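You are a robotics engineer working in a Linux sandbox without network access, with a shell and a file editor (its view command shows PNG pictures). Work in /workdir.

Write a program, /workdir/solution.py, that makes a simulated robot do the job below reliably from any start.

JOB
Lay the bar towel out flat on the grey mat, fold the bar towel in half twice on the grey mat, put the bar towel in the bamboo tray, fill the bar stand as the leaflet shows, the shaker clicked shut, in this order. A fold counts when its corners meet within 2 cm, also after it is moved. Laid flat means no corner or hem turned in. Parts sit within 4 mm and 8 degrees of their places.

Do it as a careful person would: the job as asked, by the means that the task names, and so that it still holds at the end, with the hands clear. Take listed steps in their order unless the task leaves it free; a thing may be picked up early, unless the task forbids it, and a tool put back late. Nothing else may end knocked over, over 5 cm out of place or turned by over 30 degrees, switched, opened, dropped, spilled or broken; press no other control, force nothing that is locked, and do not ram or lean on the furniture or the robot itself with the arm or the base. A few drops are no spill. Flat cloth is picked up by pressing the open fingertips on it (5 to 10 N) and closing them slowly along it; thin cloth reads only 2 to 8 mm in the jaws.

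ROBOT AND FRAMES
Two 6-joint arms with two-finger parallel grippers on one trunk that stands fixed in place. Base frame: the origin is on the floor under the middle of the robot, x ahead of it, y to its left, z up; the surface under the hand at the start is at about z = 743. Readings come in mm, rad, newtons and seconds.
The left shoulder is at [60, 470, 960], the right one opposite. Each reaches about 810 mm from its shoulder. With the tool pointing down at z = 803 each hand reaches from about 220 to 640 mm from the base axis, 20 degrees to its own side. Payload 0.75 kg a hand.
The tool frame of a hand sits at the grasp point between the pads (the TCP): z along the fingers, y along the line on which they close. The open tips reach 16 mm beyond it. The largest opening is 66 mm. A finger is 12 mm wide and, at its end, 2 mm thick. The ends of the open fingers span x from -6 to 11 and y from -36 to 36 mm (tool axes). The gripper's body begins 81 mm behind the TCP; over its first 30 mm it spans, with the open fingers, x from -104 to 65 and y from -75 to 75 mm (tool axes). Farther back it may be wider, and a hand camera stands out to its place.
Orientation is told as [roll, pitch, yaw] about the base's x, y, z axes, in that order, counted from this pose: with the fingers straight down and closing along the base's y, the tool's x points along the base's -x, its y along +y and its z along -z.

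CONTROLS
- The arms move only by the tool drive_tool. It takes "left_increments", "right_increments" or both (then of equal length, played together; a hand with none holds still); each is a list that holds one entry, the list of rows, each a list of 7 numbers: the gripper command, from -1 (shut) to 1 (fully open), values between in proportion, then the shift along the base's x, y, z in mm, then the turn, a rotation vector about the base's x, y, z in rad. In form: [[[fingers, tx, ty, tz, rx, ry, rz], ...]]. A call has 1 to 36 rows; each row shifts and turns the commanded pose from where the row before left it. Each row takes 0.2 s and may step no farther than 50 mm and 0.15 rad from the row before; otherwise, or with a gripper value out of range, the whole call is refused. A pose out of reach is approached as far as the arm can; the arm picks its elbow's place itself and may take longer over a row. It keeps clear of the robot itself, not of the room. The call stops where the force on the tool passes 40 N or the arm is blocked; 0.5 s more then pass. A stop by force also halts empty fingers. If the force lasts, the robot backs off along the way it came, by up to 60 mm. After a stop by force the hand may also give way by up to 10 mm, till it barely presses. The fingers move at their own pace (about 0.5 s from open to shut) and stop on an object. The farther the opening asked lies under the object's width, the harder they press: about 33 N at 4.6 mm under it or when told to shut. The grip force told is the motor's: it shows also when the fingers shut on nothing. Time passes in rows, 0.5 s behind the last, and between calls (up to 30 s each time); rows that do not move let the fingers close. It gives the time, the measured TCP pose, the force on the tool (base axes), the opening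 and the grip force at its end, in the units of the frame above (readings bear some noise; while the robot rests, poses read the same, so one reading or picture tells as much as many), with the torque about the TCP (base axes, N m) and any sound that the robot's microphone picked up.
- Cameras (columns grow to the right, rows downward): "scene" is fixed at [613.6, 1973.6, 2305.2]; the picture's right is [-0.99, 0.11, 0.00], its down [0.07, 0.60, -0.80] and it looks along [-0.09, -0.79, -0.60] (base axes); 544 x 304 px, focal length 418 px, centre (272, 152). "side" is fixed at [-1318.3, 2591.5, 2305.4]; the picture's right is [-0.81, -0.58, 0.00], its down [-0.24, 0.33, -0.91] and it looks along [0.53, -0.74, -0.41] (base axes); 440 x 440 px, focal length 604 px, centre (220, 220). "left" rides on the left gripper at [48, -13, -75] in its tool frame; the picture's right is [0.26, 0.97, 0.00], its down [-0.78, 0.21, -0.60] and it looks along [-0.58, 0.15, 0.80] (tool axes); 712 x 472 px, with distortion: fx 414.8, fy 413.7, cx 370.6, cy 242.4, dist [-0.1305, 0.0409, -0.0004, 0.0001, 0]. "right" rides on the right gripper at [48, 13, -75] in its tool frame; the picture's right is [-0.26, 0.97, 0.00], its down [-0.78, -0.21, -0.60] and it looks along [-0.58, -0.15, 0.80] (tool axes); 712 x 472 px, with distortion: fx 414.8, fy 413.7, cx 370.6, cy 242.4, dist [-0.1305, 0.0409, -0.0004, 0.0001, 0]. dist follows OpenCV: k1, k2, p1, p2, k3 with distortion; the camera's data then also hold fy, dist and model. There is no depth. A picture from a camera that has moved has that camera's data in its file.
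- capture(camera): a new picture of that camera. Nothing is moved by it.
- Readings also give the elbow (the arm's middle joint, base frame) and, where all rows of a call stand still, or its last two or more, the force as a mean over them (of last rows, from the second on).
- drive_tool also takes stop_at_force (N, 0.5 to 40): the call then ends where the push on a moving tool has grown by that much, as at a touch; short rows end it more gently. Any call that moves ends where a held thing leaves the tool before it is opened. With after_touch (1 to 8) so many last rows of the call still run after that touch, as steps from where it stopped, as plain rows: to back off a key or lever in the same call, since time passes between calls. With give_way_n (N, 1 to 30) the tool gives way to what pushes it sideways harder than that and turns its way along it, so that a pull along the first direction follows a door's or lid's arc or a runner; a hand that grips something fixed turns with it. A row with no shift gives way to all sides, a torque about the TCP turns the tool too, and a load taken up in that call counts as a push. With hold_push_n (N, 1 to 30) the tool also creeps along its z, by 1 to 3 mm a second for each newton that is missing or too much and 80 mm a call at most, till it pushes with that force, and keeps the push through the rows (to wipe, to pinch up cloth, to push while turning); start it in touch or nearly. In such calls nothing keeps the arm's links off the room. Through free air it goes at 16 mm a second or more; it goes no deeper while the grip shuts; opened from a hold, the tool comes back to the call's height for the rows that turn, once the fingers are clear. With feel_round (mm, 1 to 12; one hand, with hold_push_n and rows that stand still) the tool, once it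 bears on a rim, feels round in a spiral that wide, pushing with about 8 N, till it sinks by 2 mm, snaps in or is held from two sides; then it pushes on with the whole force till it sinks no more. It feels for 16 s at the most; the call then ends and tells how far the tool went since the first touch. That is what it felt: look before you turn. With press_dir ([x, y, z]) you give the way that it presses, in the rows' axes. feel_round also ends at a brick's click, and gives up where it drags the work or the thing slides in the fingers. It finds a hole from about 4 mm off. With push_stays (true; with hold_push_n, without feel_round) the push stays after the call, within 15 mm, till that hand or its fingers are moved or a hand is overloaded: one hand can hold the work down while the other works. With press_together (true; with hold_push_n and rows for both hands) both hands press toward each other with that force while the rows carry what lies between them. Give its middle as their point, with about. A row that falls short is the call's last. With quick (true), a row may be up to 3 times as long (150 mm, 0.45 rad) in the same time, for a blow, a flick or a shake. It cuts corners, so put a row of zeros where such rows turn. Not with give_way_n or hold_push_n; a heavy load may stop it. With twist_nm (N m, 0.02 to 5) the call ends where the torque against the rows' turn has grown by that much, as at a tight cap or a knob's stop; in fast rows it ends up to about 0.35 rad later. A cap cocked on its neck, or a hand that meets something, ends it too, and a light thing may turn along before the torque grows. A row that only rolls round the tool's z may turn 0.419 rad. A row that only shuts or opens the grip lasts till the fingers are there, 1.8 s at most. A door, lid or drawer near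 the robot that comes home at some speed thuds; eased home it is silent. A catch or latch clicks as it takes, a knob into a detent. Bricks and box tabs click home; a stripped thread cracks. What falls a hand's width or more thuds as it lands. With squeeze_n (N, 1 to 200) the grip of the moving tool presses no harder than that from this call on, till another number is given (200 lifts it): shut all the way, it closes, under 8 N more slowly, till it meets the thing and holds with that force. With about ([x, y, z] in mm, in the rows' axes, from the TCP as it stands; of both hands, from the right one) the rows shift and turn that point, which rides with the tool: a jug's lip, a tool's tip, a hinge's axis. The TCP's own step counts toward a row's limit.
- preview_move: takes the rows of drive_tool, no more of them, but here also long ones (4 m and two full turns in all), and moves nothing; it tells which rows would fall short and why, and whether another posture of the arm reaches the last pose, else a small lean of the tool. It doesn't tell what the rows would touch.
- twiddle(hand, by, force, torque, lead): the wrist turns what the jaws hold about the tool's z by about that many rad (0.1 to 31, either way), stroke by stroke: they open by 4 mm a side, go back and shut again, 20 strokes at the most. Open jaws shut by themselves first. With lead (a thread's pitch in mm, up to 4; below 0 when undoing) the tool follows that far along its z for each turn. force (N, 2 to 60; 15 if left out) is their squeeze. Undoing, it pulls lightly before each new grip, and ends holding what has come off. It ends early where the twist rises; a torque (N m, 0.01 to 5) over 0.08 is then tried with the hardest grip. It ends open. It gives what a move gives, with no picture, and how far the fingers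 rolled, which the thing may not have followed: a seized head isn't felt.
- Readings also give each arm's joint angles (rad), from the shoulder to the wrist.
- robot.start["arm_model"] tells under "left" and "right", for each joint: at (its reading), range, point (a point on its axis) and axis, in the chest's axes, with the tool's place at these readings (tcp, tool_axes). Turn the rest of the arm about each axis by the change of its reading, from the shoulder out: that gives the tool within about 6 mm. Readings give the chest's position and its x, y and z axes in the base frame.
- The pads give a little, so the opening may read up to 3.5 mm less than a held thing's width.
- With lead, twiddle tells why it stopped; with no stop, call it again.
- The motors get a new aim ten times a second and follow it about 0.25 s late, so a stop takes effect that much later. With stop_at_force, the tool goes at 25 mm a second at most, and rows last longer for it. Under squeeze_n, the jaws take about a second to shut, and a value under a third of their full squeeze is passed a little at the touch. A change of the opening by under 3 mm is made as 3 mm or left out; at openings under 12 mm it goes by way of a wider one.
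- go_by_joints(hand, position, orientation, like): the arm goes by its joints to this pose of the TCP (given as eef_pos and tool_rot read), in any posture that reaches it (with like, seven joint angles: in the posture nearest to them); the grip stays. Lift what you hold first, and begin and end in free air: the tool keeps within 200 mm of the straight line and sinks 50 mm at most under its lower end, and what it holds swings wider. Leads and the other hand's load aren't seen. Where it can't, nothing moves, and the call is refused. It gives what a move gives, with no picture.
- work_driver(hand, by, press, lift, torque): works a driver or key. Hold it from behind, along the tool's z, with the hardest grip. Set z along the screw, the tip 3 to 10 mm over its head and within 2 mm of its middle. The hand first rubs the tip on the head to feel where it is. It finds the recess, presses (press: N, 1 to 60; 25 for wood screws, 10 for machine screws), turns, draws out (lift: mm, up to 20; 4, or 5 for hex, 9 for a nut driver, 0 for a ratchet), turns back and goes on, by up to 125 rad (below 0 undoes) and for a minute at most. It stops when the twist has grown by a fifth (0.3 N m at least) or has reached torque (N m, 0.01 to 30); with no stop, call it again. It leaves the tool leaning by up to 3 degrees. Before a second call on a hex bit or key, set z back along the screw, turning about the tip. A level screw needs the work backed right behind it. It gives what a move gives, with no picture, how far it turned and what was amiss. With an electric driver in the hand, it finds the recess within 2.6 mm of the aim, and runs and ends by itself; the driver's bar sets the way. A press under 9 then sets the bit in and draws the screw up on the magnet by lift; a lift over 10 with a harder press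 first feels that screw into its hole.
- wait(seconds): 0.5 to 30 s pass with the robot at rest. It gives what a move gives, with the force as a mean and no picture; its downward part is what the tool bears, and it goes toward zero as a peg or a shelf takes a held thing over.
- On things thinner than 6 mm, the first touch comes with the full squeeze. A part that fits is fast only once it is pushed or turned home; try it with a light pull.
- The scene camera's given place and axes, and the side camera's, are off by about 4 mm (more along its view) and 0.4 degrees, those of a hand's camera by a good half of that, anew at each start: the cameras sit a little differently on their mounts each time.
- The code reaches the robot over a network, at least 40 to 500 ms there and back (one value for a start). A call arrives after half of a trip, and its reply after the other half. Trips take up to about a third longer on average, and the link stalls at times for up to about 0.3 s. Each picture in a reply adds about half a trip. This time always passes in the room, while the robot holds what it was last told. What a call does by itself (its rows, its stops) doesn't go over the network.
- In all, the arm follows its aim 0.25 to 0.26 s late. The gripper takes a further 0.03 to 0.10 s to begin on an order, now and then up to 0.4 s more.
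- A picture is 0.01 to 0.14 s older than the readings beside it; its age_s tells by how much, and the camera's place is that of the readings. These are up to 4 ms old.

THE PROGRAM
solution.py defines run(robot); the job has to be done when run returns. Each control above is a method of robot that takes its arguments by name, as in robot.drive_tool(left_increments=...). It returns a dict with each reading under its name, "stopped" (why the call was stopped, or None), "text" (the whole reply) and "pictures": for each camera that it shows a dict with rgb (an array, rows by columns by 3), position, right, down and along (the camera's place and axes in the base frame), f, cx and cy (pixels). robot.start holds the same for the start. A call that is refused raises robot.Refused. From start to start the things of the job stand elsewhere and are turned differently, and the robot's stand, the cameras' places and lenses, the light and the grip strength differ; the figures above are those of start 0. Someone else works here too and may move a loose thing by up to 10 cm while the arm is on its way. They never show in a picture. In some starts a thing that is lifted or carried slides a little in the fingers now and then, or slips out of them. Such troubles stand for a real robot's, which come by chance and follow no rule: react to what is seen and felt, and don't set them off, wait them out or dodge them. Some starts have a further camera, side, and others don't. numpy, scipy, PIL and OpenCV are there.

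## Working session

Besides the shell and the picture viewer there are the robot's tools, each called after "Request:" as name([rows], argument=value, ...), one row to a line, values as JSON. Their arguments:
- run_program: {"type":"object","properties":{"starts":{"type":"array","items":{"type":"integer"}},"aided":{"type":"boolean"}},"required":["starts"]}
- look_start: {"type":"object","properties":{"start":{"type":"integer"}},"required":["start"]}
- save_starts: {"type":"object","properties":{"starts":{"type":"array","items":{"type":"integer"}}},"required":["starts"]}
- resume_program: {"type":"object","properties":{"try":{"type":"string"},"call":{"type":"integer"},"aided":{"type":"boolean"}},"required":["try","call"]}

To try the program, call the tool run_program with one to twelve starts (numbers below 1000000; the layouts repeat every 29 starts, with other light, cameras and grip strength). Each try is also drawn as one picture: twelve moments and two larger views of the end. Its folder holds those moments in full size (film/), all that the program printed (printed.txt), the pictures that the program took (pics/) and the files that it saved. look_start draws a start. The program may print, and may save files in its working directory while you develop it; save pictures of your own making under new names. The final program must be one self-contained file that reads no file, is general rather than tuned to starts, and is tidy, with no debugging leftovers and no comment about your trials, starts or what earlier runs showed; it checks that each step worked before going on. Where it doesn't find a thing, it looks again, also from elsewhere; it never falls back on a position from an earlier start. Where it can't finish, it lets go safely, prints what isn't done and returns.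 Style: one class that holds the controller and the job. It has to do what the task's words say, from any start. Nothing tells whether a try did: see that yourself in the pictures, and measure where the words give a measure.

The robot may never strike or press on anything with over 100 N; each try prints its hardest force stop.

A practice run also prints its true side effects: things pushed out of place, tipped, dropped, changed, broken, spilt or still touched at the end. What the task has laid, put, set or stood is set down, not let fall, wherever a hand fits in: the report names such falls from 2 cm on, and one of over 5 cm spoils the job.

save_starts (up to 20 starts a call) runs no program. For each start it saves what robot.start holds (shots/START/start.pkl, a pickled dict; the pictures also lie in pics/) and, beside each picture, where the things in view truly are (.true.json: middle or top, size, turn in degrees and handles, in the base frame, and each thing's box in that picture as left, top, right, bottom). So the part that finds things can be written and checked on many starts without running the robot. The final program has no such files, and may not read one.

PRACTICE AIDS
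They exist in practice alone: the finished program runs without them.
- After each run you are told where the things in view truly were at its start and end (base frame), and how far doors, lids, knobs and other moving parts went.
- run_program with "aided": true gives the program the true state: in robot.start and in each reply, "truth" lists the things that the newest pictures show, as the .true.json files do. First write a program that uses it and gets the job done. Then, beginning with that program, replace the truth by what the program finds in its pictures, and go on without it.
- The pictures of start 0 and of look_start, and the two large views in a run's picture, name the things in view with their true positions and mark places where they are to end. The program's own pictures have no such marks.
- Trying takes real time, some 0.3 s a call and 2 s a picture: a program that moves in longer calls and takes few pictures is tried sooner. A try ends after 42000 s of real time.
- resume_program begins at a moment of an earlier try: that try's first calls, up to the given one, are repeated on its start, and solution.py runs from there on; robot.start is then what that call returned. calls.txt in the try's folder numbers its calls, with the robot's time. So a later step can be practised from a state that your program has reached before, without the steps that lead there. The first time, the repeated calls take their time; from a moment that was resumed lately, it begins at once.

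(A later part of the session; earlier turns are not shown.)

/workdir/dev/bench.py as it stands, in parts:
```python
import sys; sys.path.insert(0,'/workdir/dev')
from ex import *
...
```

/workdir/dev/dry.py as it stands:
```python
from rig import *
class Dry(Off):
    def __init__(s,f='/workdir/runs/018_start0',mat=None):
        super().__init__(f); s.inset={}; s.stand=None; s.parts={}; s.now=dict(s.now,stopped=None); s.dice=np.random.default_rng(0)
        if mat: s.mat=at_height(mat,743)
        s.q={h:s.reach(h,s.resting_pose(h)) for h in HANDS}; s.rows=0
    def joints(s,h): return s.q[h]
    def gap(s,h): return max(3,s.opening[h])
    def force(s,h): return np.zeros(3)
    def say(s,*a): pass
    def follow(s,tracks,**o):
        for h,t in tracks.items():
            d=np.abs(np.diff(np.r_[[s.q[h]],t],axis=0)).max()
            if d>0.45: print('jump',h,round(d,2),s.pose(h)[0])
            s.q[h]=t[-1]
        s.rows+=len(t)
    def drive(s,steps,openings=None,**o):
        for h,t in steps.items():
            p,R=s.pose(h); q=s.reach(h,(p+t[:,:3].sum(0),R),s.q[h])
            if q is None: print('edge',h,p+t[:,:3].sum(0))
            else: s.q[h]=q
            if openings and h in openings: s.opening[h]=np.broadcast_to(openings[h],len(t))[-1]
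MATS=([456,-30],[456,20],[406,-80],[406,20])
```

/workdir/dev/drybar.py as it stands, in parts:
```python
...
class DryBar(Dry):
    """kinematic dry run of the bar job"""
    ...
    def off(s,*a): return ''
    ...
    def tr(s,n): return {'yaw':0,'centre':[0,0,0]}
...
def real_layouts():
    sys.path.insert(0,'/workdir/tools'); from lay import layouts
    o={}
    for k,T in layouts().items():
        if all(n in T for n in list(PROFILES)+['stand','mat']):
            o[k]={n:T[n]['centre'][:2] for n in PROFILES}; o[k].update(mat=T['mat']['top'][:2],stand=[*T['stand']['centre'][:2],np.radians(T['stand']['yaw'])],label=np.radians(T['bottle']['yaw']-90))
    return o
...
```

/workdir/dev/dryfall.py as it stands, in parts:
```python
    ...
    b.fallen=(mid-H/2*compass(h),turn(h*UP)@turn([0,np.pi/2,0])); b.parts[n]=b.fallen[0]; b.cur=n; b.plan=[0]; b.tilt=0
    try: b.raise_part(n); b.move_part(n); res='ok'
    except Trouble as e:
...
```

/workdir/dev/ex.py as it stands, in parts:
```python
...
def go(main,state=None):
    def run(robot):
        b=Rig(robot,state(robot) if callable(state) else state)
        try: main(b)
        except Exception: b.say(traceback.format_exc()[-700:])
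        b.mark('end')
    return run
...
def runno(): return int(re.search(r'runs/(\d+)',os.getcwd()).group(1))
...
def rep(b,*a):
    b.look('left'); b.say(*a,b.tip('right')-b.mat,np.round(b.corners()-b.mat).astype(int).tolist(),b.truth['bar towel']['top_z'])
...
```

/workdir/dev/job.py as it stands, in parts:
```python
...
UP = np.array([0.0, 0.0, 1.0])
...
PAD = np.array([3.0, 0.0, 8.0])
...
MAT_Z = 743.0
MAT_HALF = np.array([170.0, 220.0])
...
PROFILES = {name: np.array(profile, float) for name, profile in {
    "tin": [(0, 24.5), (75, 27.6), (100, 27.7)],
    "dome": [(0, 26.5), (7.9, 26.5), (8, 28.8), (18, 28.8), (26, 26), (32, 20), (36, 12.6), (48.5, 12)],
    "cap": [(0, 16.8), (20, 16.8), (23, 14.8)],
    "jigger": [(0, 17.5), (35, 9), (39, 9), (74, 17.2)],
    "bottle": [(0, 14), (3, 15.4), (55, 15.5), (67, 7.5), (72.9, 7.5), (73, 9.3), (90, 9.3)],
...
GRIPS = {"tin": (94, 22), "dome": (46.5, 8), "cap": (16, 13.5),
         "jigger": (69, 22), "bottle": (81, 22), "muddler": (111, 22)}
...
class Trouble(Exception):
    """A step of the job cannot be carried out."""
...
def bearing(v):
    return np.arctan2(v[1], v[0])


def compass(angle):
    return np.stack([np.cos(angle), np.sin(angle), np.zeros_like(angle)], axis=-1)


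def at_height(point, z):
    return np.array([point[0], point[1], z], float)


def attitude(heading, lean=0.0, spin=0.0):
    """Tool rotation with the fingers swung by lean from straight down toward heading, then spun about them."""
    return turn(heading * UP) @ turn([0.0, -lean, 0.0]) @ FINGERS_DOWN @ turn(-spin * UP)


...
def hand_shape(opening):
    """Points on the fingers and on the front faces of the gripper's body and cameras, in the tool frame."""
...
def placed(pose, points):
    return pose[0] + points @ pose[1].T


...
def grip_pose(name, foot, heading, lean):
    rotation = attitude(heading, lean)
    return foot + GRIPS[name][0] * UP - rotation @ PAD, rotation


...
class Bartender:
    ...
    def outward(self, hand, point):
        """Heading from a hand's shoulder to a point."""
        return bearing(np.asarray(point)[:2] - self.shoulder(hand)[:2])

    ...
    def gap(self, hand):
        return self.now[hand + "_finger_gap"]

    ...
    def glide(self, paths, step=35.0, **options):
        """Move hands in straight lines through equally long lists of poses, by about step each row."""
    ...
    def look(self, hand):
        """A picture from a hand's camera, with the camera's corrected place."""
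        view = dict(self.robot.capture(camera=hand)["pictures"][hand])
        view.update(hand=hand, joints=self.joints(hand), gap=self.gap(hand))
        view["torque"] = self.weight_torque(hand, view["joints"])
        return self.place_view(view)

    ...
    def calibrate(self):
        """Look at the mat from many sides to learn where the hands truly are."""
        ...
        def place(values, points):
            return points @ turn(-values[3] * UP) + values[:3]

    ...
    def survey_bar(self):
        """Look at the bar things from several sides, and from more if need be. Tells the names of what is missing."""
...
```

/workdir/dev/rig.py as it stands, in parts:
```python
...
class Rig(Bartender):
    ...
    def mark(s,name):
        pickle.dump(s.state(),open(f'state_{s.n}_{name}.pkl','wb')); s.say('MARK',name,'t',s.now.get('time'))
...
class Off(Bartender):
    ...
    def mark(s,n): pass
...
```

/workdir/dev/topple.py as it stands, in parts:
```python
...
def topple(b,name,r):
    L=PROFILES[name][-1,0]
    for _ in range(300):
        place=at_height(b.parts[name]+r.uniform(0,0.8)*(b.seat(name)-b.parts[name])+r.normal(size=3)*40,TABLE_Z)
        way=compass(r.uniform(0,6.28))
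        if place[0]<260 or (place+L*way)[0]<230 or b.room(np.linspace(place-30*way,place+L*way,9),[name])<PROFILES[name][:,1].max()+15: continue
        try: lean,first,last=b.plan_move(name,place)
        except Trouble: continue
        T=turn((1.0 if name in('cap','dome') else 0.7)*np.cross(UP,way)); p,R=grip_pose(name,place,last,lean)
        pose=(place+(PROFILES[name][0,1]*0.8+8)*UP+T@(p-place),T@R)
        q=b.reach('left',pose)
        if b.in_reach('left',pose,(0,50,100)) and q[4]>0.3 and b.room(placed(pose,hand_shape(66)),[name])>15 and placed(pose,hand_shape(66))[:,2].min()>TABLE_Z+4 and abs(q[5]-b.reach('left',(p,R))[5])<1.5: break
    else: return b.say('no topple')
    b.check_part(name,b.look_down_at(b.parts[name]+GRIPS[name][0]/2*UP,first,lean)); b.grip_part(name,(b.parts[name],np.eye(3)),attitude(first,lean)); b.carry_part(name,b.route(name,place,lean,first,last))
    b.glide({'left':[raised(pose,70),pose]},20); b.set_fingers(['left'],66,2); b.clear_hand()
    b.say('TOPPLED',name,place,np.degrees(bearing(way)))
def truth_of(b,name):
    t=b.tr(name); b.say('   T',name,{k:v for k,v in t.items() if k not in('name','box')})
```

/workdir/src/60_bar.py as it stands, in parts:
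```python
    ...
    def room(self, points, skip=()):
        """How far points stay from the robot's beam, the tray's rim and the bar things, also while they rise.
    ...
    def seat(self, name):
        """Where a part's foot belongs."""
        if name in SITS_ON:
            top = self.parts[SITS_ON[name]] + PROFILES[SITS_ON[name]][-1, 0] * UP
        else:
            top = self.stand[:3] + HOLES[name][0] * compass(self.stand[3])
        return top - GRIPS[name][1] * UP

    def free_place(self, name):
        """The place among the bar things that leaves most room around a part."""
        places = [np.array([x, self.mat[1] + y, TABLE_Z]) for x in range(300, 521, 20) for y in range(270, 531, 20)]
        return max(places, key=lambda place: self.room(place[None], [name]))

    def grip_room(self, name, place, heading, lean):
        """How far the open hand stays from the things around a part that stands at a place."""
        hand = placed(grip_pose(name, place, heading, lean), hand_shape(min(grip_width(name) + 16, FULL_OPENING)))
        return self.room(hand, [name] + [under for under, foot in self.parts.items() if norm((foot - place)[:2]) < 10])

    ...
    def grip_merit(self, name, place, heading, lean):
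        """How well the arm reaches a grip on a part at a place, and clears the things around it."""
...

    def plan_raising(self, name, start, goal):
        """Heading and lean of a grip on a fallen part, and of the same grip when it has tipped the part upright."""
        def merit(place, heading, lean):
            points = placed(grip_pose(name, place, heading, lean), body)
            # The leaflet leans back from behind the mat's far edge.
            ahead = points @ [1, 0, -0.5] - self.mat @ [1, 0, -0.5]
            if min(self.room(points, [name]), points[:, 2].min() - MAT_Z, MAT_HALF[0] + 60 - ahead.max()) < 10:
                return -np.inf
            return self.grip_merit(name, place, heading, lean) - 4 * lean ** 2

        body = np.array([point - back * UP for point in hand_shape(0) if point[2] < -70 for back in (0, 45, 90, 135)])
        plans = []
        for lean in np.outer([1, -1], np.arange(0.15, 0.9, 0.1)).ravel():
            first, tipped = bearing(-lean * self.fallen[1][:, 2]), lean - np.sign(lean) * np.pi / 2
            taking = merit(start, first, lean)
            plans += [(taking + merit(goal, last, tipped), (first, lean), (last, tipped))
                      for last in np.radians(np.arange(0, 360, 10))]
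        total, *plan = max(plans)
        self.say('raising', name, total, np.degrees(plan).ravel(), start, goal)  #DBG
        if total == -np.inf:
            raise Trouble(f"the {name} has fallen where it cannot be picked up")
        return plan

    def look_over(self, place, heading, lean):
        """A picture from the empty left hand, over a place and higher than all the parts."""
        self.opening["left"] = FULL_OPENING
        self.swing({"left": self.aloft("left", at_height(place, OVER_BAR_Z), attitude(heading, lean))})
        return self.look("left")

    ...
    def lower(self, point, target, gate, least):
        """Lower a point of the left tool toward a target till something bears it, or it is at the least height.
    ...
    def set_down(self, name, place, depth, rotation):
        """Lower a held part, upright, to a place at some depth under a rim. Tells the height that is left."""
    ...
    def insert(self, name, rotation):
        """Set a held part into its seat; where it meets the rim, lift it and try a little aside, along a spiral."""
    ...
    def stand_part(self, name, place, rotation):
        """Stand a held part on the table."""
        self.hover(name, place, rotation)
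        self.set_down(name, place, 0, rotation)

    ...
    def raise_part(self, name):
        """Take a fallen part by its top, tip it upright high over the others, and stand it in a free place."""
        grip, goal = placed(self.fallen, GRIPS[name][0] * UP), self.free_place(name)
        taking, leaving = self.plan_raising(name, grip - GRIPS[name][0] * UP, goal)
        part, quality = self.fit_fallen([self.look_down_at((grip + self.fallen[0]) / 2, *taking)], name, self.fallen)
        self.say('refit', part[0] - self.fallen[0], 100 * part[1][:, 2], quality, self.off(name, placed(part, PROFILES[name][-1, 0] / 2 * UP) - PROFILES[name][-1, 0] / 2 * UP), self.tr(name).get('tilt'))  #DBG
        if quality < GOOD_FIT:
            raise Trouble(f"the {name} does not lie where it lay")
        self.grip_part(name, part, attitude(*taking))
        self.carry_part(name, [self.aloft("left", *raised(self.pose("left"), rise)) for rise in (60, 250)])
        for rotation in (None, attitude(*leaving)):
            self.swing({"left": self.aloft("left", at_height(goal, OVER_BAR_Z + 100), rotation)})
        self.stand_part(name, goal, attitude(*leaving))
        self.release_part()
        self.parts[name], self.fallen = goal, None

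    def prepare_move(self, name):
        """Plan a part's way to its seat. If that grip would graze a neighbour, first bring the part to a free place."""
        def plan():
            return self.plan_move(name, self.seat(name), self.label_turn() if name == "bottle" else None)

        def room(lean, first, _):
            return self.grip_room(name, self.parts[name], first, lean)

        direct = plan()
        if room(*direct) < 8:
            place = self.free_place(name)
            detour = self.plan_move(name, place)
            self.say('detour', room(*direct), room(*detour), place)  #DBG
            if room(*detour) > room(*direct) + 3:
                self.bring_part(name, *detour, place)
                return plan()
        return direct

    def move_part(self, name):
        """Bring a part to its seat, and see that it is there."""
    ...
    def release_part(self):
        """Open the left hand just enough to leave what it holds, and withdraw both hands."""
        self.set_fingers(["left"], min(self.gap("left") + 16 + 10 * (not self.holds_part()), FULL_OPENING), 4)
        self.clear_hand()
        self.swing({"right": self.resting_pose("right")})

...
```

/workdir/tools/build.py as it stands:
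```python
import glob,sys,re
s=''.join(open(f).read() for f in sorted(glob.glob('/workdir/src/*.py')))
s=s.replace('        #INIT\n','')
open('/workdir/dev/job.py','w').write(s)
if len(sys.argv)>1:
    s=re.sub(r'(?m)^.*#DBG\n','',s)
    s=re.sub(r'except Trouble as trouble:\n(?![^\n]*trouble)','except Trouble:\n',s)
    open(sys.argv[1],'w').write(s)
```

```bash
cd /workdir; python3 - <<'E'
import sys; sys.path.insert(0,'tools'); from ed import F
f=F('60_bar.py')
f.sub('''and stand it in a free place."""
        grip, goal = placed(self.fallen, GRIPS[name][0] * UP), self.free_place(name)''','''and stand it on the empty mat."""
        grip, goal = placed(self.fallen, GRIPS[name][0] * UP), self.mat + [0, 140, 0]''')
f.sub('''        self.stand_part(name, goal, attitude(*leaving))
''','''        self.mark('tipped' + name)  #DBG
        self.set_down(name, goal, 0, attitude(*leaving))
        self.look('right'); self.look('left'); self.say('stood', self.off(name, goal), self.tr(name).get('tilt'), self.gap('left'))  #DBG
''')
E
python3 tools/build.py; cd dev; (timeout 500 python3 dryfall.py 0 40 > /tmp/a.txt 2>&1 & timeout 500 python3 dryfall.py 40 80 > /tmp/b.txt 2>&1; wait); cat /tmp/a.txt /tmp/b.txt | cut -c1-220
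```

```text
0 muddler [347. 185.] rel 51 ok [ 11. 318.  42.] (5, 'muddler l swing beam 305') (-7, 'lower') []
1 jigger [626. 223.] rel 5 raise_part>plan_raising>plan_raising [0.] (99, '') (99, '') []
2 muddler [358. 521.] rel 23 ok [  0. 324. 264.] (27, 'muddler l lower beam 312') (-9, 'lower') []
3 muddler [333. 466.] rel -150 ok [ 11. 318. 354.] (26, 'muddler l lower beam 26') (-8, 'lower') []
4 bottle [396. 581.] rel 11 ok [  0. 250. 288.] (16, 'bottle l lower beam 234') (-7, 'lower') []
5 bottle [258. 312.] rel -174 raise_part>plan_raising>plan_raising [0.] (99, '') (99, '') []
6 jigger [327. 357.] rel 158 raise_part>plan_raising>plan_raising [0.] (99, '') (99, '') []
7 muddler [309. 493.] rel -3 ok [  6. 312. 306.] (16, 'muddler l glide beam 138') (-9, 'lower') []
8 bottle [593. 315.] rel 174 raise_part>plan_raising>plan_raising [0.] (99, '') (99, '') []
9 jigger [354. 393.] rel -66 ok [  0. 318. 108.] (7, 'jigger l lower beam 118') (-9, 'lower') []
10 muddler [321. 477.] rel 52 ok [  6. 318. 282.] (24, 'muddler l lower beam 321') (-8, 'lower') []
11 tin [297. 513.] rel 15 ok [  0. 318. 354.] (15, 'tin l lower beam 115') (-8, 'lower') []
12 bottle [329. 305.] rel -87 ok [  0. 409. 270.] (26, 'bottle l lower beam 341') (-8, 'lower') []
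13 muddler [268. 570.] rel -165 raise_part>plan_raising>plan_raising [0.] (99, '') (99, '') []
14 tin [249. 227.] rel 6 ok [  0. 318. 336.] (15, 'tin l lower beam 69') (-8, 'lower') []
15 muddler [470. 224.] rel -70 ok [  6. 318. 282.] (28, 'muddler l lower beam 323') (-10, 'lower') []
16 bottle [363. 205.] rel 166 ok [  0. 236. 300.] (25, 'bottle l lower beam 294') (-10, 'lower') []
17 bottle [302. 376.] rel 154 raise_part>plan_raising>plan_raising [0.] (99, '') (99, '') []
18 muddler [365. 442.] rel -28 ok [  0. 318. 300.] (17, 'muddler l lower beam 167') (-8, 'lower') []
19 bottle [313. 486.] rel -83 ok [ 0. -6. 72.] (13, 'bottle l glide beam 79') (-8, 'lower') []
20 muddler [375. 165.] rel -128 ok [  0. 312. 276.] (28, 'muddler l lower beam 301') (-8, 'lower') []
21 jigger [445. 533.] rel 143 ok [  0. 312.  60.] (14, 'jigger l lower beam 246') (-9, 'lower') []
22 muddler [324. 535.] rel -68 raise_part>plan_raising>plan_raising [0.] (99, '') (99, '') []
23 tin [499. 218.] rel 71 ok [  0. 318. 342.] (1, 'tin l lower beam 295') (-7, 'lower') []
24 jigger [467. 381.] rel -33 ok [ 17. 318. 288.] (24, 'jigger l lower beam 259') (-7, 'lower') []
25 bottle [500. 559.] rel 116 ok [  0. -72.  90.] (22, 'bottle l lower beam 250') (-10, 'lower') []
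26 muddler [332. 195.] rel -58 ok [  0. 318. 354.] (28, 'muddler l lower beam 256') (-8, 'lower') []
27 tin [365. 215.] rel 156 ok [ 23. 318. 342.] (-1, 'tin l lower beam 83') (-8, 'lower') []
28 bottle [257. 292.] rel -3 ok [  0. 300. 270.] (18, 'bottle l lower beam 366') (-7, 'lower') []
29 muddler [289. 178.] rel -166 raise_part>plan_raising>plan_raising [0.] (99, '') (99, '') []
30 tin [412. 254.] rel -115 ok [  0. 324. 354.] (13, 'tin l lower beam 93') (-6, 'lower') []
31 bottle [514. 185.] rel 51 raise_part>plan_raising>plan_raising [0.] (99, '') (99, '') []
32 muddler [421. 360.] rel 133 raise_part>grip_part>grip_part>lower>lower [-64.  43.  20. -47.] (43, 'muddler l lower beam 114') (99, '') ['jump muddler 0.74 lower']
33 muddler [469. 506.] rel 86 ok [  0. 318. 282.] (28, 'muddler l lower beam 338') (-8, 'lower') []
34 tin [259. 541.] rel -20 ok [  0. 318.   0.] (29, 'tin l lower beam 115') (-9, 'lower') []
35 tin [374. 516.] rel -28 ok [  0. 312. 354.] (26, 'tin l glide beam 216') (-8, 'lower') []
36 jigger [399. 501.] rel 140 ok [  0. 318. 180.] (10, 'jigger l swing beam 235') (-8, 'lower') []
37 tin [262. 238.] rel 88 ok [  0. 318. 354.] (-5, 'tin l glide beam 59') (-8, 'lower') []
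38 tin [338. 437.] rel -125 ok [  0. 318. 354.] (10, 'tin l lower beam 30') (-7, 'lower') []
39 muddler [457. 220.] rel 142 ok [ 17. 318. 330.] (23, 'muddler l lower beam 372') (-9, 'lower') []
Counter({'ok': 30, 'raise_part>plan_raising>plan_raising': 9, 'raise_part>grip_part>grip_part>lower>lower': 1})
40 bottle [470. 569.] rel 8 ok [  0. 409. 270.] (26, 'bottle l lower beam 341') (-7, 'lower') []
41 bottle [551. 267.] rel -40 raise_part>plan_raising>plan_raising [0.] (99, '') (99, '') []
42 tin [416. 488.] rel -112 raise_part>plan_raising>plan_raising [0.] (99, '') (99, '') []
43 bottle [254. 177.] rel -2 ok [  0. 313. 276.] (26, 'bottle l lower beam 322') (-6, 'lower') []
44 bottle [292. 320.] rel 22 ok [  0. 236. 300.] (24, 'bottle l lower beam 292') (-7, 'lower') []
45 muddler [453. 453.] rel -65 ok [  0. 318. 258.] (25, 'muddler l glide beam 234') (-6, 'lower') []
46 bottle [268. 271.] rel -92 raise_part>plan_raising>plan_raising [0.] (99, '') (99, '') []
47 tin [582. 339.] rel 86 raise_part>plan_raising>plan_raising [0.] (99, '') (99, '') []
48 tin [340. 186.] rel 171 raise_part>plan_raising>plan_raising [0.] (99, '') (99, '') []
49 tin [455. 175.] rel -44 ok [  0. 312.   0.] (32, 'tin l lower beam 188') (-8, 'lower') []
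50 muddler [541. 317.] rel 136 raise_part>plan_raising>plan_raising [0.] (99, '') (99, '') []
51 jigger [362. 264.] rel 114 raise_part>plan_raising>plan_raising [0.] (99, '') (99, '') []
52 muddler [471. 362.] rel 17 raise_part>plan_raising>plan_raising [0.] (99, '') (99, '') []
53 muddler [229. 467.] rel -64 ok [  0. 318. 276.] (23, 'muddler l glide beam 23') (-8, 'lower') []
54 jigger [449. 199.] rel -117 ok [  6. 318. 354.] (19, 'jigger l lower beam 345') (-10, 'lower') []
55 muddler [438. 449.] rel -103 ok [  6. 318. 300.] (26, 'muddler l lower beam 366') (-10, 'lower') []
56 jigger [243. 533.] rel -118 raise_part>plan_raising>plan_raising [0.] (99, '') (99, '') []
57 tin [588. 448.] rel 28 raise_part>plan_raising>plan_raising [0.] (99, '') (99, '') []
58 bottle [293. 415.] rel -14 ok [ 0. 15. 48.] (18, 'bottle l lower beam 328') (-8, 'lower') []
59 muddler [575. 213.] rel 162 ok [ 11. 318. 354.] (28, 'muddler l lower beam 388') (-10, 'lower') []
60 tin [401. 298.] rel -178 raise_part>plan_raising>plan_raising [0.] (99, '') (99, '') []
61 jigger [414. 539.] rel -12 ok [  6. 318. 282.] (19, 'jigger l lower beam 350') (-7, 'lower') []
62 jigger [493. 509.] rel 98 ok [  0. 318.  96.] (14, 'jigger l lower beam 328') (-8, 'lower') []
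63 jigger [268. 234.] rel -179 raise_part>plan_raising>plan_raising [0.] (99, '') (99, '') []
64 bottle [451. 194.] rel 150 raise_part>plan_raising>plan_raising [0.] (99, '') (99, '') []
65 tin [254. 223.] rel 56 ok [  0. 318. 354.] (23, 'tin l lower beam 106') (-7, 'lower') []
66 muddler [430. 484.] rel 35 ok [  6. 318. 282.] (23, 'muddler l lower beam 320') (-7, 'lower') []
67 muddler [288. 360.] rel 133 ok [ 17. 318. 330.] (13, 'muddler l lower beam 13') (-9, 'lower') []
68 jigger [402. 447.] rel 68 ok [  0. 318.  90.] (13, 'jigger l lower beam 338') (-8, 'lower') []
69 tin [452. 540.] rel -106 ok [ 11. 324. 342.] (12, 'tin l lower beam 191') (-7, 'lower') []
70 bottle [237. 460.] rel 87 raise_part>plan_raising>plan_raising [0.] (99, '') (99, '') []
71 muddler [452. 452.] rel -129 ok [  6. 318. 282.] (28, 'muddler l lower beam 322') (-9, 'lower') []
72 muddler [372. 358.] rel -138 ok [  0. 312. 294.] (28, 'muddler l lower beam 305') (-8, 'lower') []
73 muddler [360. 269.] rel 28 ok [  0. 318. 258.] (27, 'muddler l lower beam 325') (-8, 'lower') []
74 tin [449. 420.] rel -112 ok [ 11. 318. 336.] (15, 'tin l glide beam 164') (-7, 'lower') []
75 bottle [355. 525.] rel -2 ok [ 0. -6. 72.] (13, 'bottle l lower beam 159') (-9, 'lower') []
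76 bottle [264. 141.] rel 175 raise_part>plan_raising>plan_raising [0.] (99, '') (99, '') []
77 tin [223. 308.] rel -31 ok [  0. 312.   0.] (-2, 'tin l lower beam -0') (-10, 'lower') []
78 bottle [511. 362.] rel -45 raise_part>plan_raising>plan_raising [0.] (99, '') (99, '') []
79 tin [265. 512.] rel 1 ok [  0. 318. 342.] (27, 'tin l lower beam 74') (-9, 'lower') []
Counter({'ok': 24, 'raise_part>plan_raising>plan_raising': 16})
```

```bash
cd /workdir/dev; cat > /tmp/t.py <<'E'
import sys; sys.path.insert(0,'/workdir/dev')
from drybar import *
Ls=real_layouts()
body = np.array([point - back * UP for point in hand_shape(0) if point[2] < -70 for back in (0, 45, 90, 135)])
def why(b,n,place,h,lean):
    P=placed(grip_pose(n,place,h,lean),body)
    if P[:,2].min()-MAT_Z<10: return 'z'
    m=b.grip_merit(n,place,h,lean)
    if m==-np.inf: return 'k'
    if MAT_HALF[0]+60-((P-b.mat)@[1,0,-.5]).max()<10: return 'l'
    if b.grip_room(n,place,h,lean)<2: return 'f'
    if b.room(P,[n])<10: return 'b' if b.room(P[::4],[n])<10 else 'w'
    return '#'
for k in (1,5,6,8,13,17,22,29,31,41,42,46,47,48,50,51,52,56,57,60,63,64,70,76,78):
    r=np.random.default_rng(k); L=list(Ls.values())[k%len(Ls)]; b=DryBar(L,k)
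    n=['tin','jigger','bottle','muddler'][r.integers(4)]
    for m in list(GRIPS)[:list(GRIPS).index(n)]: b.parts[m]=b.seat(m); b.seated.append(m)
    H=PROFILES[n][-1,0]; R=PROFILES[n][:,1].max()
    while 1:
        mid=at_height(b.mat+[r.uniform(-220,190),r.uniform(200,570),0],740+R); h=r.uniform(0,6.28)
        if mid[0]>200 and b.room(at_height(mid,741)+np.linspace(-H/2,H/2,9)[:,None]*compass(h),[n])>R: break
    st=mid+(GRIPS[n][0]-H/2)*compass(h)-GRIPS[n][0]*UP; goal=b.mat+[0,140,0]
    ls=np.arange(-0.35,0.9,0.1)
    o=[]
    for w in (1,-1):
        t=''.join(why(b,n,st,h+np.pi*(w>0),w*l) for l in ls)
        e=''.join(min(why(b,n,goal,a,w*(l-np.pi/2)) for a in np.radians(np.arange(0,360,10))) for l in ls[4:])
        o.append(t[:4]+'|'+t[4:]+' '+e)
    print(k,f'{n:8}',*o,sep='   ')
E
python3 /tmp/t.py
```

```text
1   jigger     kkkk|kkkkkkkkk zzzz#####   kkkk|kkkkkkkkz z########
5   bottle     #bbf|fkkkkkkkk zzz######   kkkk|kkkkkkkkz k########
6   jigger     ffff|ffkkkkkkk zzzz#####   kkff|ffkkkkkkz z########
8   bottle     kfff|ffffffkkk zzz######   kkkk|kkkkkfkkz k########
13   muddler    #bbf|kkkkkkkkk z########   kkkk|kkkkkkkkz #########
17   bottle     bb#b|##kkkkkkk zzz######   kkfb|bbkkkkkkz k########
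22   muddler    ####|#bffffkkk z########   ##ff|ffffffffz #########
29   muddler    ###b|fffkkkkkk z########   kkkk|kffkkkkkz #########
31   bottle     ####|##kkkkkkk zzz######   ####|#kkkkkkkz #########
41   bottle     ffff|ffkkkkkkk zzz######   ffff|fbkkkkkkz #########
42   tin        #bbf|fffffffff zz#######   ####|bbfffffff #########
46   bottle     bbbb|ffffffffk zzz######   ###b|bbffffffz k########
47   tin        ffff|fflllllkk zz#######   ffff|flllllkkk #########
48   tin        ####|fffkkkkkk zzk######   kkkk|kkkkkkkkk kk#######
50   muddler    ###b|bffffffff z########   ###b|bbbfffffz #########
51   jigger     ####|##wwbbfff zzzz#####   ###b|bffbfbffz z########
52   muddler    ##kk|kkkkkkkkk z########   ####|#bbffkkkz #########
56   jigger     ffbb|bbffkkkkk zzzz#####   ffbb|bbffffffz z########
57   tin        ####|#kkkkkkkk zz#######   ####|lkkkkkkkk #########
60   tin        #bff|fffkkkkkk zz#######   kkkk|kkkkkkkkk #########
63   jigger     ###b|ffkkkkkkk zzzz#####   kkkk|kkkkkkkkz zk#######
64   bottle     ffff|fffffbkkk zzz######   ffff|ffffbbkkz k########
70   bottle     ffbb|bbfffkkkk zzz######   ffbb|bbffffffz k########
76   bottle     #bbb|bbfkkkkkk zzz######   kkkk|kkkkkkkkz k########
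78   bottle     ffff|b##lllkkk zzz######   bw##|##lllkkkz kk#######
```

```bash
cd /workdir; python3 - <<'E'
import sys; sys.path.insert(0,'tools'); from ed import F
f=F('60_bar.py')
f.rep('    def plan_raising(','    def look_over(','''    def plan_raising(self, name, start, goal):
        """Heading and lean of a grip on a fallen part, and of the same grip when it has tipped the part upright.

        Where no such grip has room, the part stays on its side and is only turned to suit the next try.
        """
        def merit(place, heading, lean):
            points = placed(grip_pose(name, place, heading, lean), body)
            # The leaflet leans back from behind the mat's far edge.
            ahead = (points - self.mat) @ [1, 0, -0.5] - MAT_HALF[0]
            if self.room(points, [name]) < 8 or points[:, 2].min() < MAT_Z + 10 or ahead.max() > 50:
                return -np.inf
            return self.grip_merit(name, place, heading, lean) - 4 * lean ** 2

        body = np.array([point - back * UP for point in hand_shape(0) if point[2] < -70 for back in (0, 45, 90, 135)])
        plans = []
        for way in (1, -1):
            for lean in np.arange(-0.85, 0.9, 0.1):
                taking, tipped = (bearing(-way * self.fallen[1][:, 2]), lean), lean - way * np.pi / 2
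                ends = [(merit(goal, heading, tipped), heading, tipped) for heading in np.radians(range(0, 360, 10))]
                best, *leaving = max(ends + [(-5, self.outward("left", goal) + np.pi / 2, lean)])
                plans.append((merit(start, *taking) + best, taking, leaving))
        total, *plan = max(plans)
        self.say('raising', name, total, np.degrees(plan).ravel(), start, goal)  #DBG
        if total < -5:
            raise Trouble(f"the {name} has fallen where it cannot be picked up")
        return plan

''')
f.rep("        self.mark('tipped' + name)",'    def prepare_move(','''        self.mark('tipped' + name)  #DBG
        upright = leaving[1] != taking[1]
        grip = goal + (GRIPS[name][0] if upright else PROFILES[name][0, 1]) * UP
        self.glide({"left": [(grip + 20 * UP - attitude(*leaving) @ PAD, attitude(*leaving))]}, 15)
        self.lower(PAD, grip, 0, -12)
        self.look('right'); self.look('left'); self.say('stood', self.off(name, goal), self.tr(name).get('tilt'), self.gap('left'))  #DBG
        self.release_part()
        self.parts[name], self.fallen = goal, None
        if not upright:
            raise Trouble(f"the {name} lies on the mat")

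''')
E
cat > dev/top2.py <<'E'
import sys; sys.path.insert(0,'/workdir/dev')
from topple import *
def main(b):
    b.calibrate(); b.survey_bar(); b.mark('cal'); r=np.random.default_rng(b.start_no+runno())
    G=dict(GRIPS)
    for name in ['tin','jigger','bottle','muddler']:
        order=b.seated+[name]; GRIPS.clear(); GRIPS.update({n:G[n] for n in order+list(G)})
        try: topple(b,name,r)
        except Trouble as e: b.say('T',e); b.release_part()
        for k in range(3):
            missing=b.survey_bar(); b.mark('seen'+name); truth_of(b,name)
            if b.tr(name)['centre'][2]<700 or name in missing: b.parts.pop(name); break
            try:
                if b.fallen: b.raise_part(name)
                b.move_part(name); b.say('SEATED',name); break
            except Trouble as e: b.say('Trouble:',e,b.now['stopped']); b.release_part()
run=go(main)
E
sed -i 's/else 0.7)\*np.cross/else 1.0)*np.cross/' dev/topple.py
python3 tools/build.py; cp dev/top2.py solution.py; cd dev; sed -i "s/b.raise_part(n); b.move_part(n); res='ok'/b.raise_part(n); res='ok'/" dryfall.py;  (timeout 500 python3 dryfall.py 0 30 > /tmp/a.txt 2>&1 & timeout 500 python3 dryfall.py 30 60 > /tmp/b.txt 2>&1; wait); cat /tmp/a.txt /tmp/b.txt | cut -c1-200
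```

```text
1 jigger [626. 223.] rel 5 raise_part [-19.  26.  48.  26.] (11, 'jigger l lower beam 381') (21, 'glide') []
5 bottle [258. 312.] rel -174 raise_part [-33. -37.  48. -37.] (11, 'bottle l lower beam 248') (40, 'glide') []
6 jigger [327. 357.] rel 158 raise_part>plan_raising>plan_raising [0.] (99, '') (99, '') []
8 bottle [593. 315.] rel 174 raise_part>plan_raising>plan_raising [0.] (99, '') (99, '') []
13 muddler [268. 570.] rel -165 raise_part [ 41. -37.  52. -37.] (23, 'muddler l lower beam 243') (41, 'glide') []
22 muddler [324. 535.] rel -68 raise_part [-54.  26.  39.  26.] (31, 'muddler l lower beam 81') (32, 'glide') []
23 tin [499. 218.] rel 71 ok [41. -9. 20. 81.] (1, 'tin l lower beam 295') (13, 'glide') []
27 tin [365. 215.] rel 156 ok [-64.  14. 220. -76.] (-1, 'tin l lower beam 83') (13, 'glide') []
29 muddler [289. 178.] rel -166 raise_part [-38. -20.  48. -20.] (27, 'muddler l lower beam 27') (61, 'glide') []
Counter({'ok': 23, 'raise_part': 5, 'raise_part>plan_raising>plan_raising': 2})
32 muddler [421. 360.] rel 133 raise_part>grip_part>grip_part>lower>lower [-64.  43.  20. -47.] (43, 'muddler l lower beam 114') (99, '') ['jump muddler 0.74 lower']
37 tin [262. 238.] rel 88 raise_part [39. 20. 48. 20.] (18, 'tin l lower beam 31') (26, 'glide') []
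41 bottle [551. 267.] rel -40 raise_part>plan_raising>plan_raising [0.] (99, '') (99, '') []
42 tin [416. 488.] rel -112 raise_part [ 71. -20.  48. -20.] (8, 'tin l lower beam 158') (22, 'glide') []
46 bottle [268. 271.] rel -92 raise_part [-136.   26.   48.   26.] (23, 'bottle l lower beam 23') (52, 'glide') []
47 tin [582. 339.] rel 86 ok [ 72.  -3. 250.  87.] (-1, 'tin l lower beam 343') (14, 'glide') []
48 tin [340. 186.] rel 171 raise_part [-54. -20.  40. -20.] (17, 'tin l lower beam 83') (24, 'glide') []
50 muddler [541. 317.] rel 136 raise_part [-62. -20.  39. -20.] (29, 'muddler l lower beam 280') (30, 'glide') []
51 jigger [362. 264.] rel 114 raise_part [-100.    3.   48.    3.] (32, 'jigger l lower beam 114') (96, 'glide') []
56 jigger [243. 533.] rel -118 raise_part [81.  3. 48.  3.] (9, 'jigger l lower beam 9') (45, 'glide') []
57 tin [588. 448.] rel 28 raise_part [25.  9. 48.  9.] (51, 'tin l lower beam 369') (49, 'glide') []
Counter({'ok': 20, 'raise_part': 8, 'raise_part>grip_part>grip_part>lower>lower': 1, 'raise_part>plan_raising>plan_raising': 1})
```

Request:
run_program(starts=[4,5], aided=true)

```text
start 4: the program ran to its end; ended at 979 s after 461 calls; force stops 0; side effects: none; picture: runs/130_start4/film.png
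truly, at the start (base frame, mm): bar towel middle [574.0, -377.0, 762.0], its own corners [[602.0, -438.0, 741.0], [679.0, -386.0, 752.0], [619.0, -339.0, 783.0], [503.0, -465.0, 741.0]], 20% lying open; grey mat top [406.0, 20.0, 743.0], turned -90.0 degrees; towel tray top [351.0, -410.0, 746.0], turned -87.0 degrees; bamboo bar stand middle [532.0, 439.0, 755.0], turned -79.0 degrees; gold shaker tin middle [321.0, 516.0, 790.0], turned 97.0 degrees; gold jigger middle [304.0, 293.0, 777.0], turned -1.0 degrees; small bitters bottle middle [261.0, 349.0, 785.0], turned -117.0 degrees; wooden muddler middle [323.0, 364.0, 802.0], turned -93.0 degrees; gold strainer dome middle [423.0, 384.0, 764.0], turned 87.0 degrees; gold shaker cap middle [534.0, 273.0, 751.0], turned 31.0 degrees; bamboo tray middle [351.0, -410.0, 751.0], turned -87.0 degrees
truly, at the end (base frame, mm): bar towel middle [574.0, -377.0, 762.0], its own corners [[602.0, -438.0, 741.0], [679.0, -386.0, 752.0], [619.0, -339.0, 783.0], [503.0, -465.0, 741.0]], 20% lying open; grey mat top [406.0, 20.0, 743.0], turned -90.0 degrees; towel tray top [351.0, -410.0, 746.0], turned -87.0 degrees; bamboo bar stand middle [532.0, 439.0, 755.0], turned -79.0 degrees; gold shaker tin middle [519.0, 510.0, 798.0], turned -161.0 degrees; gold jigger middle [532.0, 446.0, 785.0], turned 89.0 degrees; small bitters bottle middle [541.0, 395.0, 793.0], turned 49.0 degrees; wooden muddler middle [386.0, 220.0, 754.0], turned 164.0 degrees; gold strainer dome middle [423.0, 384.0, 764.0], turned 87.0 degrees; gold shaker cap middle [534.0, 273.0, 751.0], turned 31.0 degrees; bamboo tray middle [351.0, -410.0, 751.0], turned -87.0 degrees

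start 5: the program ran to its end; ended at 740 s after 380 calls; force stops 0; side effects: none; picture: runs/130_start5/film.png
truly, at the start (base frame, mm): bar towel middle [648.0, -414.0, 763.0], its own corners [[668.0, -487.0, 741.0], [753.0, -436.0, 752.0], [682.0, -336.0, 747.0], [584.0, -461.0, 741.0]], 17% lying open; grey mat top [456.0, -30.0, 743.0], turned -90.0 degrees; towel tray top [393.0, -449.0, 746.0], turned -91.0 degrees; bamboo bar stand middle [605.0, 335.0, 755.0], turned 99.0 degrees; gold shaker tin middle [467.0, 451.0, 790.0], turned -12.0 degrees; gold jigger middle [337.0, 256.0, 777.0], turned -60.0 degrees; small bitters bottle middle [395.0, 447.0, 785.0], turned 121.0 degrees; wooden muddler middle [410.0, 381.0, 802.0], turned -84.0 degrees; gold strainer dome middle [499.0, 337.0, 764.0], turned -81.0 degrees; gold shaker cap middle [308.0, 390.0, 751.0], turned 180.0 degrees; bamboo tray middle [393.0, -449.0, 751.0], turned -91.0 degrees
truly, at the end (base frame, mm): bar towel middle [648.0, -414.0, 763.0], its own corners [[668.0, -487.0, 741.0], [753.0, -436.0, 752.0], [682.0, -336.0, 747.0], [584.0, -461.0, 741.0]], 17% lying open; grey mat top [456.0, -30.0, 743.0], turned -90.0 degrees; towel tray top [393.0, -449.0, 746.0], turned -91.0 degrees; bamboo bar stand middle [605.0, 335.0, 755.0], turned 99.0 degrees; gold shaker tin middle [618.0, 262.0, 798.0], turned -32.0 degrees; gold jigger middle [606.0, 327.0, 785.0], turned -149.0 degrees; small bitters bottle middle [599.0, 379.0, 793.0], turned -132.0 degrees; wooden muddler middle [440.0, 413.0, 752.0], turned -22.0 degrees; gold strainer dome middle [499.0, 337.0, 764.0], turned -81.0 degrees; gold shaker cap middle [308.0, 390.0, 751.0], turned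 180.0 degrees; bamboo tray middle [393.0, -449.0, 751.0], turned -91.0 degrees
```

```bash
cd /workdir; for s in 4 5; do grep -E "TOPPLED|no topple|fallen|raising|refit|stood|SEATED|Trouble|grip|Error| T muddler" runs/130_start$s/out.txt | cut -c1-200; echo; done
```

```text
[73] grip 57.4 55.38
[78] TOPPLED tin [413.7 563.5 740. ] 117.99
[87] fallen tin [329.5 536.5 764.8] [-61.3  78.9   3. ] 0.79 0.26
[87] raising tin 23.42 [127.8  -8.6 250.   81.4] [271.8 610.7 673.7] [402.8 152.9 743. ]
[90] refit [1.1 1.3 0.3] [-64.7  76.1   5.1] 0.9 [0.1 0.4 0.6] 87
[99] grip 56.4 55.38
[100] Trouble: the tin slipped or was stopped on its way stopped in row 7 (left hand): the held thing left the tool; the commanded pose is now the measured one
[112] fallen tin [322.  528.9 765. ] [-57.7  81.6   3.4] 0.85 0.28
[112] raising tin 23.54 [125.3  -8.6 250.   81.4] [267.8 605.6 674.2] [402.8 152.9 743. ]
[115] refit [1.7 1.2 0.3] [-60.9  79.1   5.5] 0.96 [0.4 0.1 1. ] 87
[124] grip 57.0 55.38
[136] stood [ 6.2 15.9 -5. ] 27 56.4
[143] Trouble: the tin is not where it should be None
[154] fallen tin [395.3 132.4 765.1] [32.  94.6  5.3] 0.86 0.25
[154] raising tin 28.47 [-108.7   31.5   30.   -58.5] [425.4 221.3 676.1] [402.8 152.9 743. ]
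[156] refit [-1.4  1.   0.3] [31.8 94.6  6.5] 1.0 [-0.5 -1.1 -1.3] 87
[167] grip 56.4 55.38
[181] stood [ 2.  1. -1.] 4 56.4
[197] grip 56.7 55.38
[221] SEATED tin
[232] grip 30.7 33.46
[237] TOPPLED jigger [324.2 262.7 740. ] -101.61
[246] fallen jigger [330.1 256.9 757.5] [-28.1 -96.    0.1] 0.72 0.37
[246] raising jigger 29.76 [-106.3  -43.     0.    47. ] [310.7 190.7 688.6] [402.8 152.9 743. ]
[248] refit [ 0.2  1.6 -0. ] [-28.8 -95.8   0.8] 0.94 [ 0.7  1.  -1.2] 88
[257] grip 32.5 33.46
[275] stood [-0. -0. -1.] 3 32.2
[291] grip 31.9 33.46
[315] SEATED jigger
[326] grip 18.3 18.6
[331] TOPPLED bottle [278.6 384.4 740. ] 33.5
[340] fallen bottle [289.5 377.3 754.4] [88.6 46.4  1.8] 0.83 0.36
[340] raising bottle 21.25 [ 27.7 -20.1 260.   69.9] [361.3 414.9 674.8] [402.8 152.9 743. ]
[342] refit [-0.6  0.9  0. ] [88.8 46.   2. ] 0.77 [ 0.4 -0.1 -0.7] 90
[351] grip 18.3 18.6
[364] stood [-1.  0.  0.] 1 18.3
[388] grip 18.3 18.6
[412] SEATED bottle
[423] grip 20.8 22.0
[428] TOPPLED muddler [379.5 284.2 740. ] -103.88
[437] fallen muddler [648.7 701.2 752.5] [99.8  6.2  0.1] 0.78 0.32
[437]    T muddler {'centre': [386.0, 220.0, 754.0], 'size': [26.0, 26.0, 125.0], 'yaw': 164.0, 'tilt': 90, 'foot_top_z': [737.0, 772.0]}
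[437] raising muddler -inf [ 3.6 48.7 47.2 48.7] [759.5 708.1 641.6] [402.8 152.9 743. ]
[437] Trouble: the muddler has fallen where it cannot be picked up None
[448] fallen muddler [650.6 700.3 752.5] [99.8  6.6  0.1] 0.74 0.26
[448]    T muddler {'centre': [386.0, 220.0, 754.0], 'size': [26.0, 26.0, 125.0], 'yaw': 164.0, 'tilt': 90, 'foot_top_z': [737.0, 772.0]}
[448] raising muddler -inf [ 3.8 48.7 47.2 48.7] [761.3 707.6 641.6] [402.8 152.9 743. ]
[448] Trouble: the muddler has fallen where it cannot be picked up None
[459] fallen muddler [540.8 321.6 752.5] [-20.1  98.   -0.1] 0.79 0.62
[459]    T muddler {'centre': [386.0, 220.0, 754.0], 'size': [26.0, 26.0, 125.0], 'yaw': 164.0, 'tilt': 90, 'foot_top_z': [737.0, 772.0]}
[459] raising muddler -inf [101.6  48.7  47.2  48.7] [518.5 430.3 641.4] [402.8 152.9 743. ]
[459] Trouble: the muddler has fallen where it cannot be picked up None

[73] grip 45.0 55.38
[98] grip 57.0 55.38
[121] SEATED tin
[132] grip 32.1 33.46
[137] TOPPLED jigger [408.4 243.6 740. ] -96.51
[146] fallen jigger [415.  233.1 757.6] [  5.2 -99.9   1.6] 0.86 0.37
[146] raising jigger 29.45 [-87.  -31.5 270.   58.5] [418.6 164.2 689.7] [455.9 107.6 743. ]
[148] refit [ 0.5 -0.6 -0. ] [  5.1 -99.8   2.2] 0.93 [-0.  -0.3 -0.6] 88
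[158] grip 32.7 33.46
[173] stood [ 0.1 -1.  -1. ] 4 32.7
[189] grip 31.2 33.46
[229] SEATED jigger
[240] grip 18.3 18.6
[245] TOPPLED bottle [430.5 449.8 740. ] 74.12
[254] fallen bottle [429.2 462.8 754.3] [26.4 96.5  0.4] 0.84 0.41
[254] raising bottle 29.81 [ 74.7 -43.  290.   47. ] [450.6 540.9 673.6] [455.9 107.6 743. ]
[256] refit [-0.9 -2.6 -0.1] [27.  96.3 -0.2] 0.95 [-1.1 -2.2 -1.9] 90
[266] grip 18.3 18.6
[279] stood [ 0.1 -1.   0. ] 1 18.3
[304] grip 18.3 18.6
[330] SEATED bottle
[342] grip 21.0 22.0
[347] TOPPLED muddler [414.5 349.7 740. ] 64.39
[356] fallen muddler [679.7 656.3 752.5] [99.8  6.   0.2] 0.74 0.23
[356]    T muddler {'centre': [440.0, 413.0, 752.0], 'size': [26.0, 26.0, 125.0], 'yaw': -22.0, 'tilt': 91, 'foot_top_z': [734.0, 771.0]}
[356] raising muddler -inf [ 3.4 48.7 47.5 48.7] [790.5 662.9 641.8] [455.9 107.6 743. ]
[356] Trouble: the muddler has fallen where it cannot be picked up None
[367] fallen muddler [584.9 396.7 752.5] [ 13.5 -99.1  -0. ] 0.93 0.25
[367]    T muddler {'centre': [440.0, 413.0, 752.0], 'size': [26.0, 26.0, 125.0], 'yaw': -22.0, 'tilt': 91, 'foot_top_z': [734.0, 771.0]}
[367] raising muddler -inf [ 97.7  48.7  50.  -41.3] [599.8 286.7 641.5] [455.9 107.6 743. ]
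[367] Trouble: the muddler has fallen where it cannot be picked up None
[378] fallen muddler [638.6 658.7 752.5] [99.7  7.4 -0. ] 0.75 0.27
[378]    T muddler {'centre': [440.0, 413.0, 752.0], 'size': [26.0, 26.0, 125.0], 'yaw': -22.0, 'tilt': 91, 'foot_top_z': [734.0, 771.0]}
[378] raising muddler -inf [ 4.3 48.7 47.5 48.7] [749.3 667.  641.5] [455.9 107.6 743. ]
[378] Trouble: the muddler has fallen where it cannot be picked up None
```

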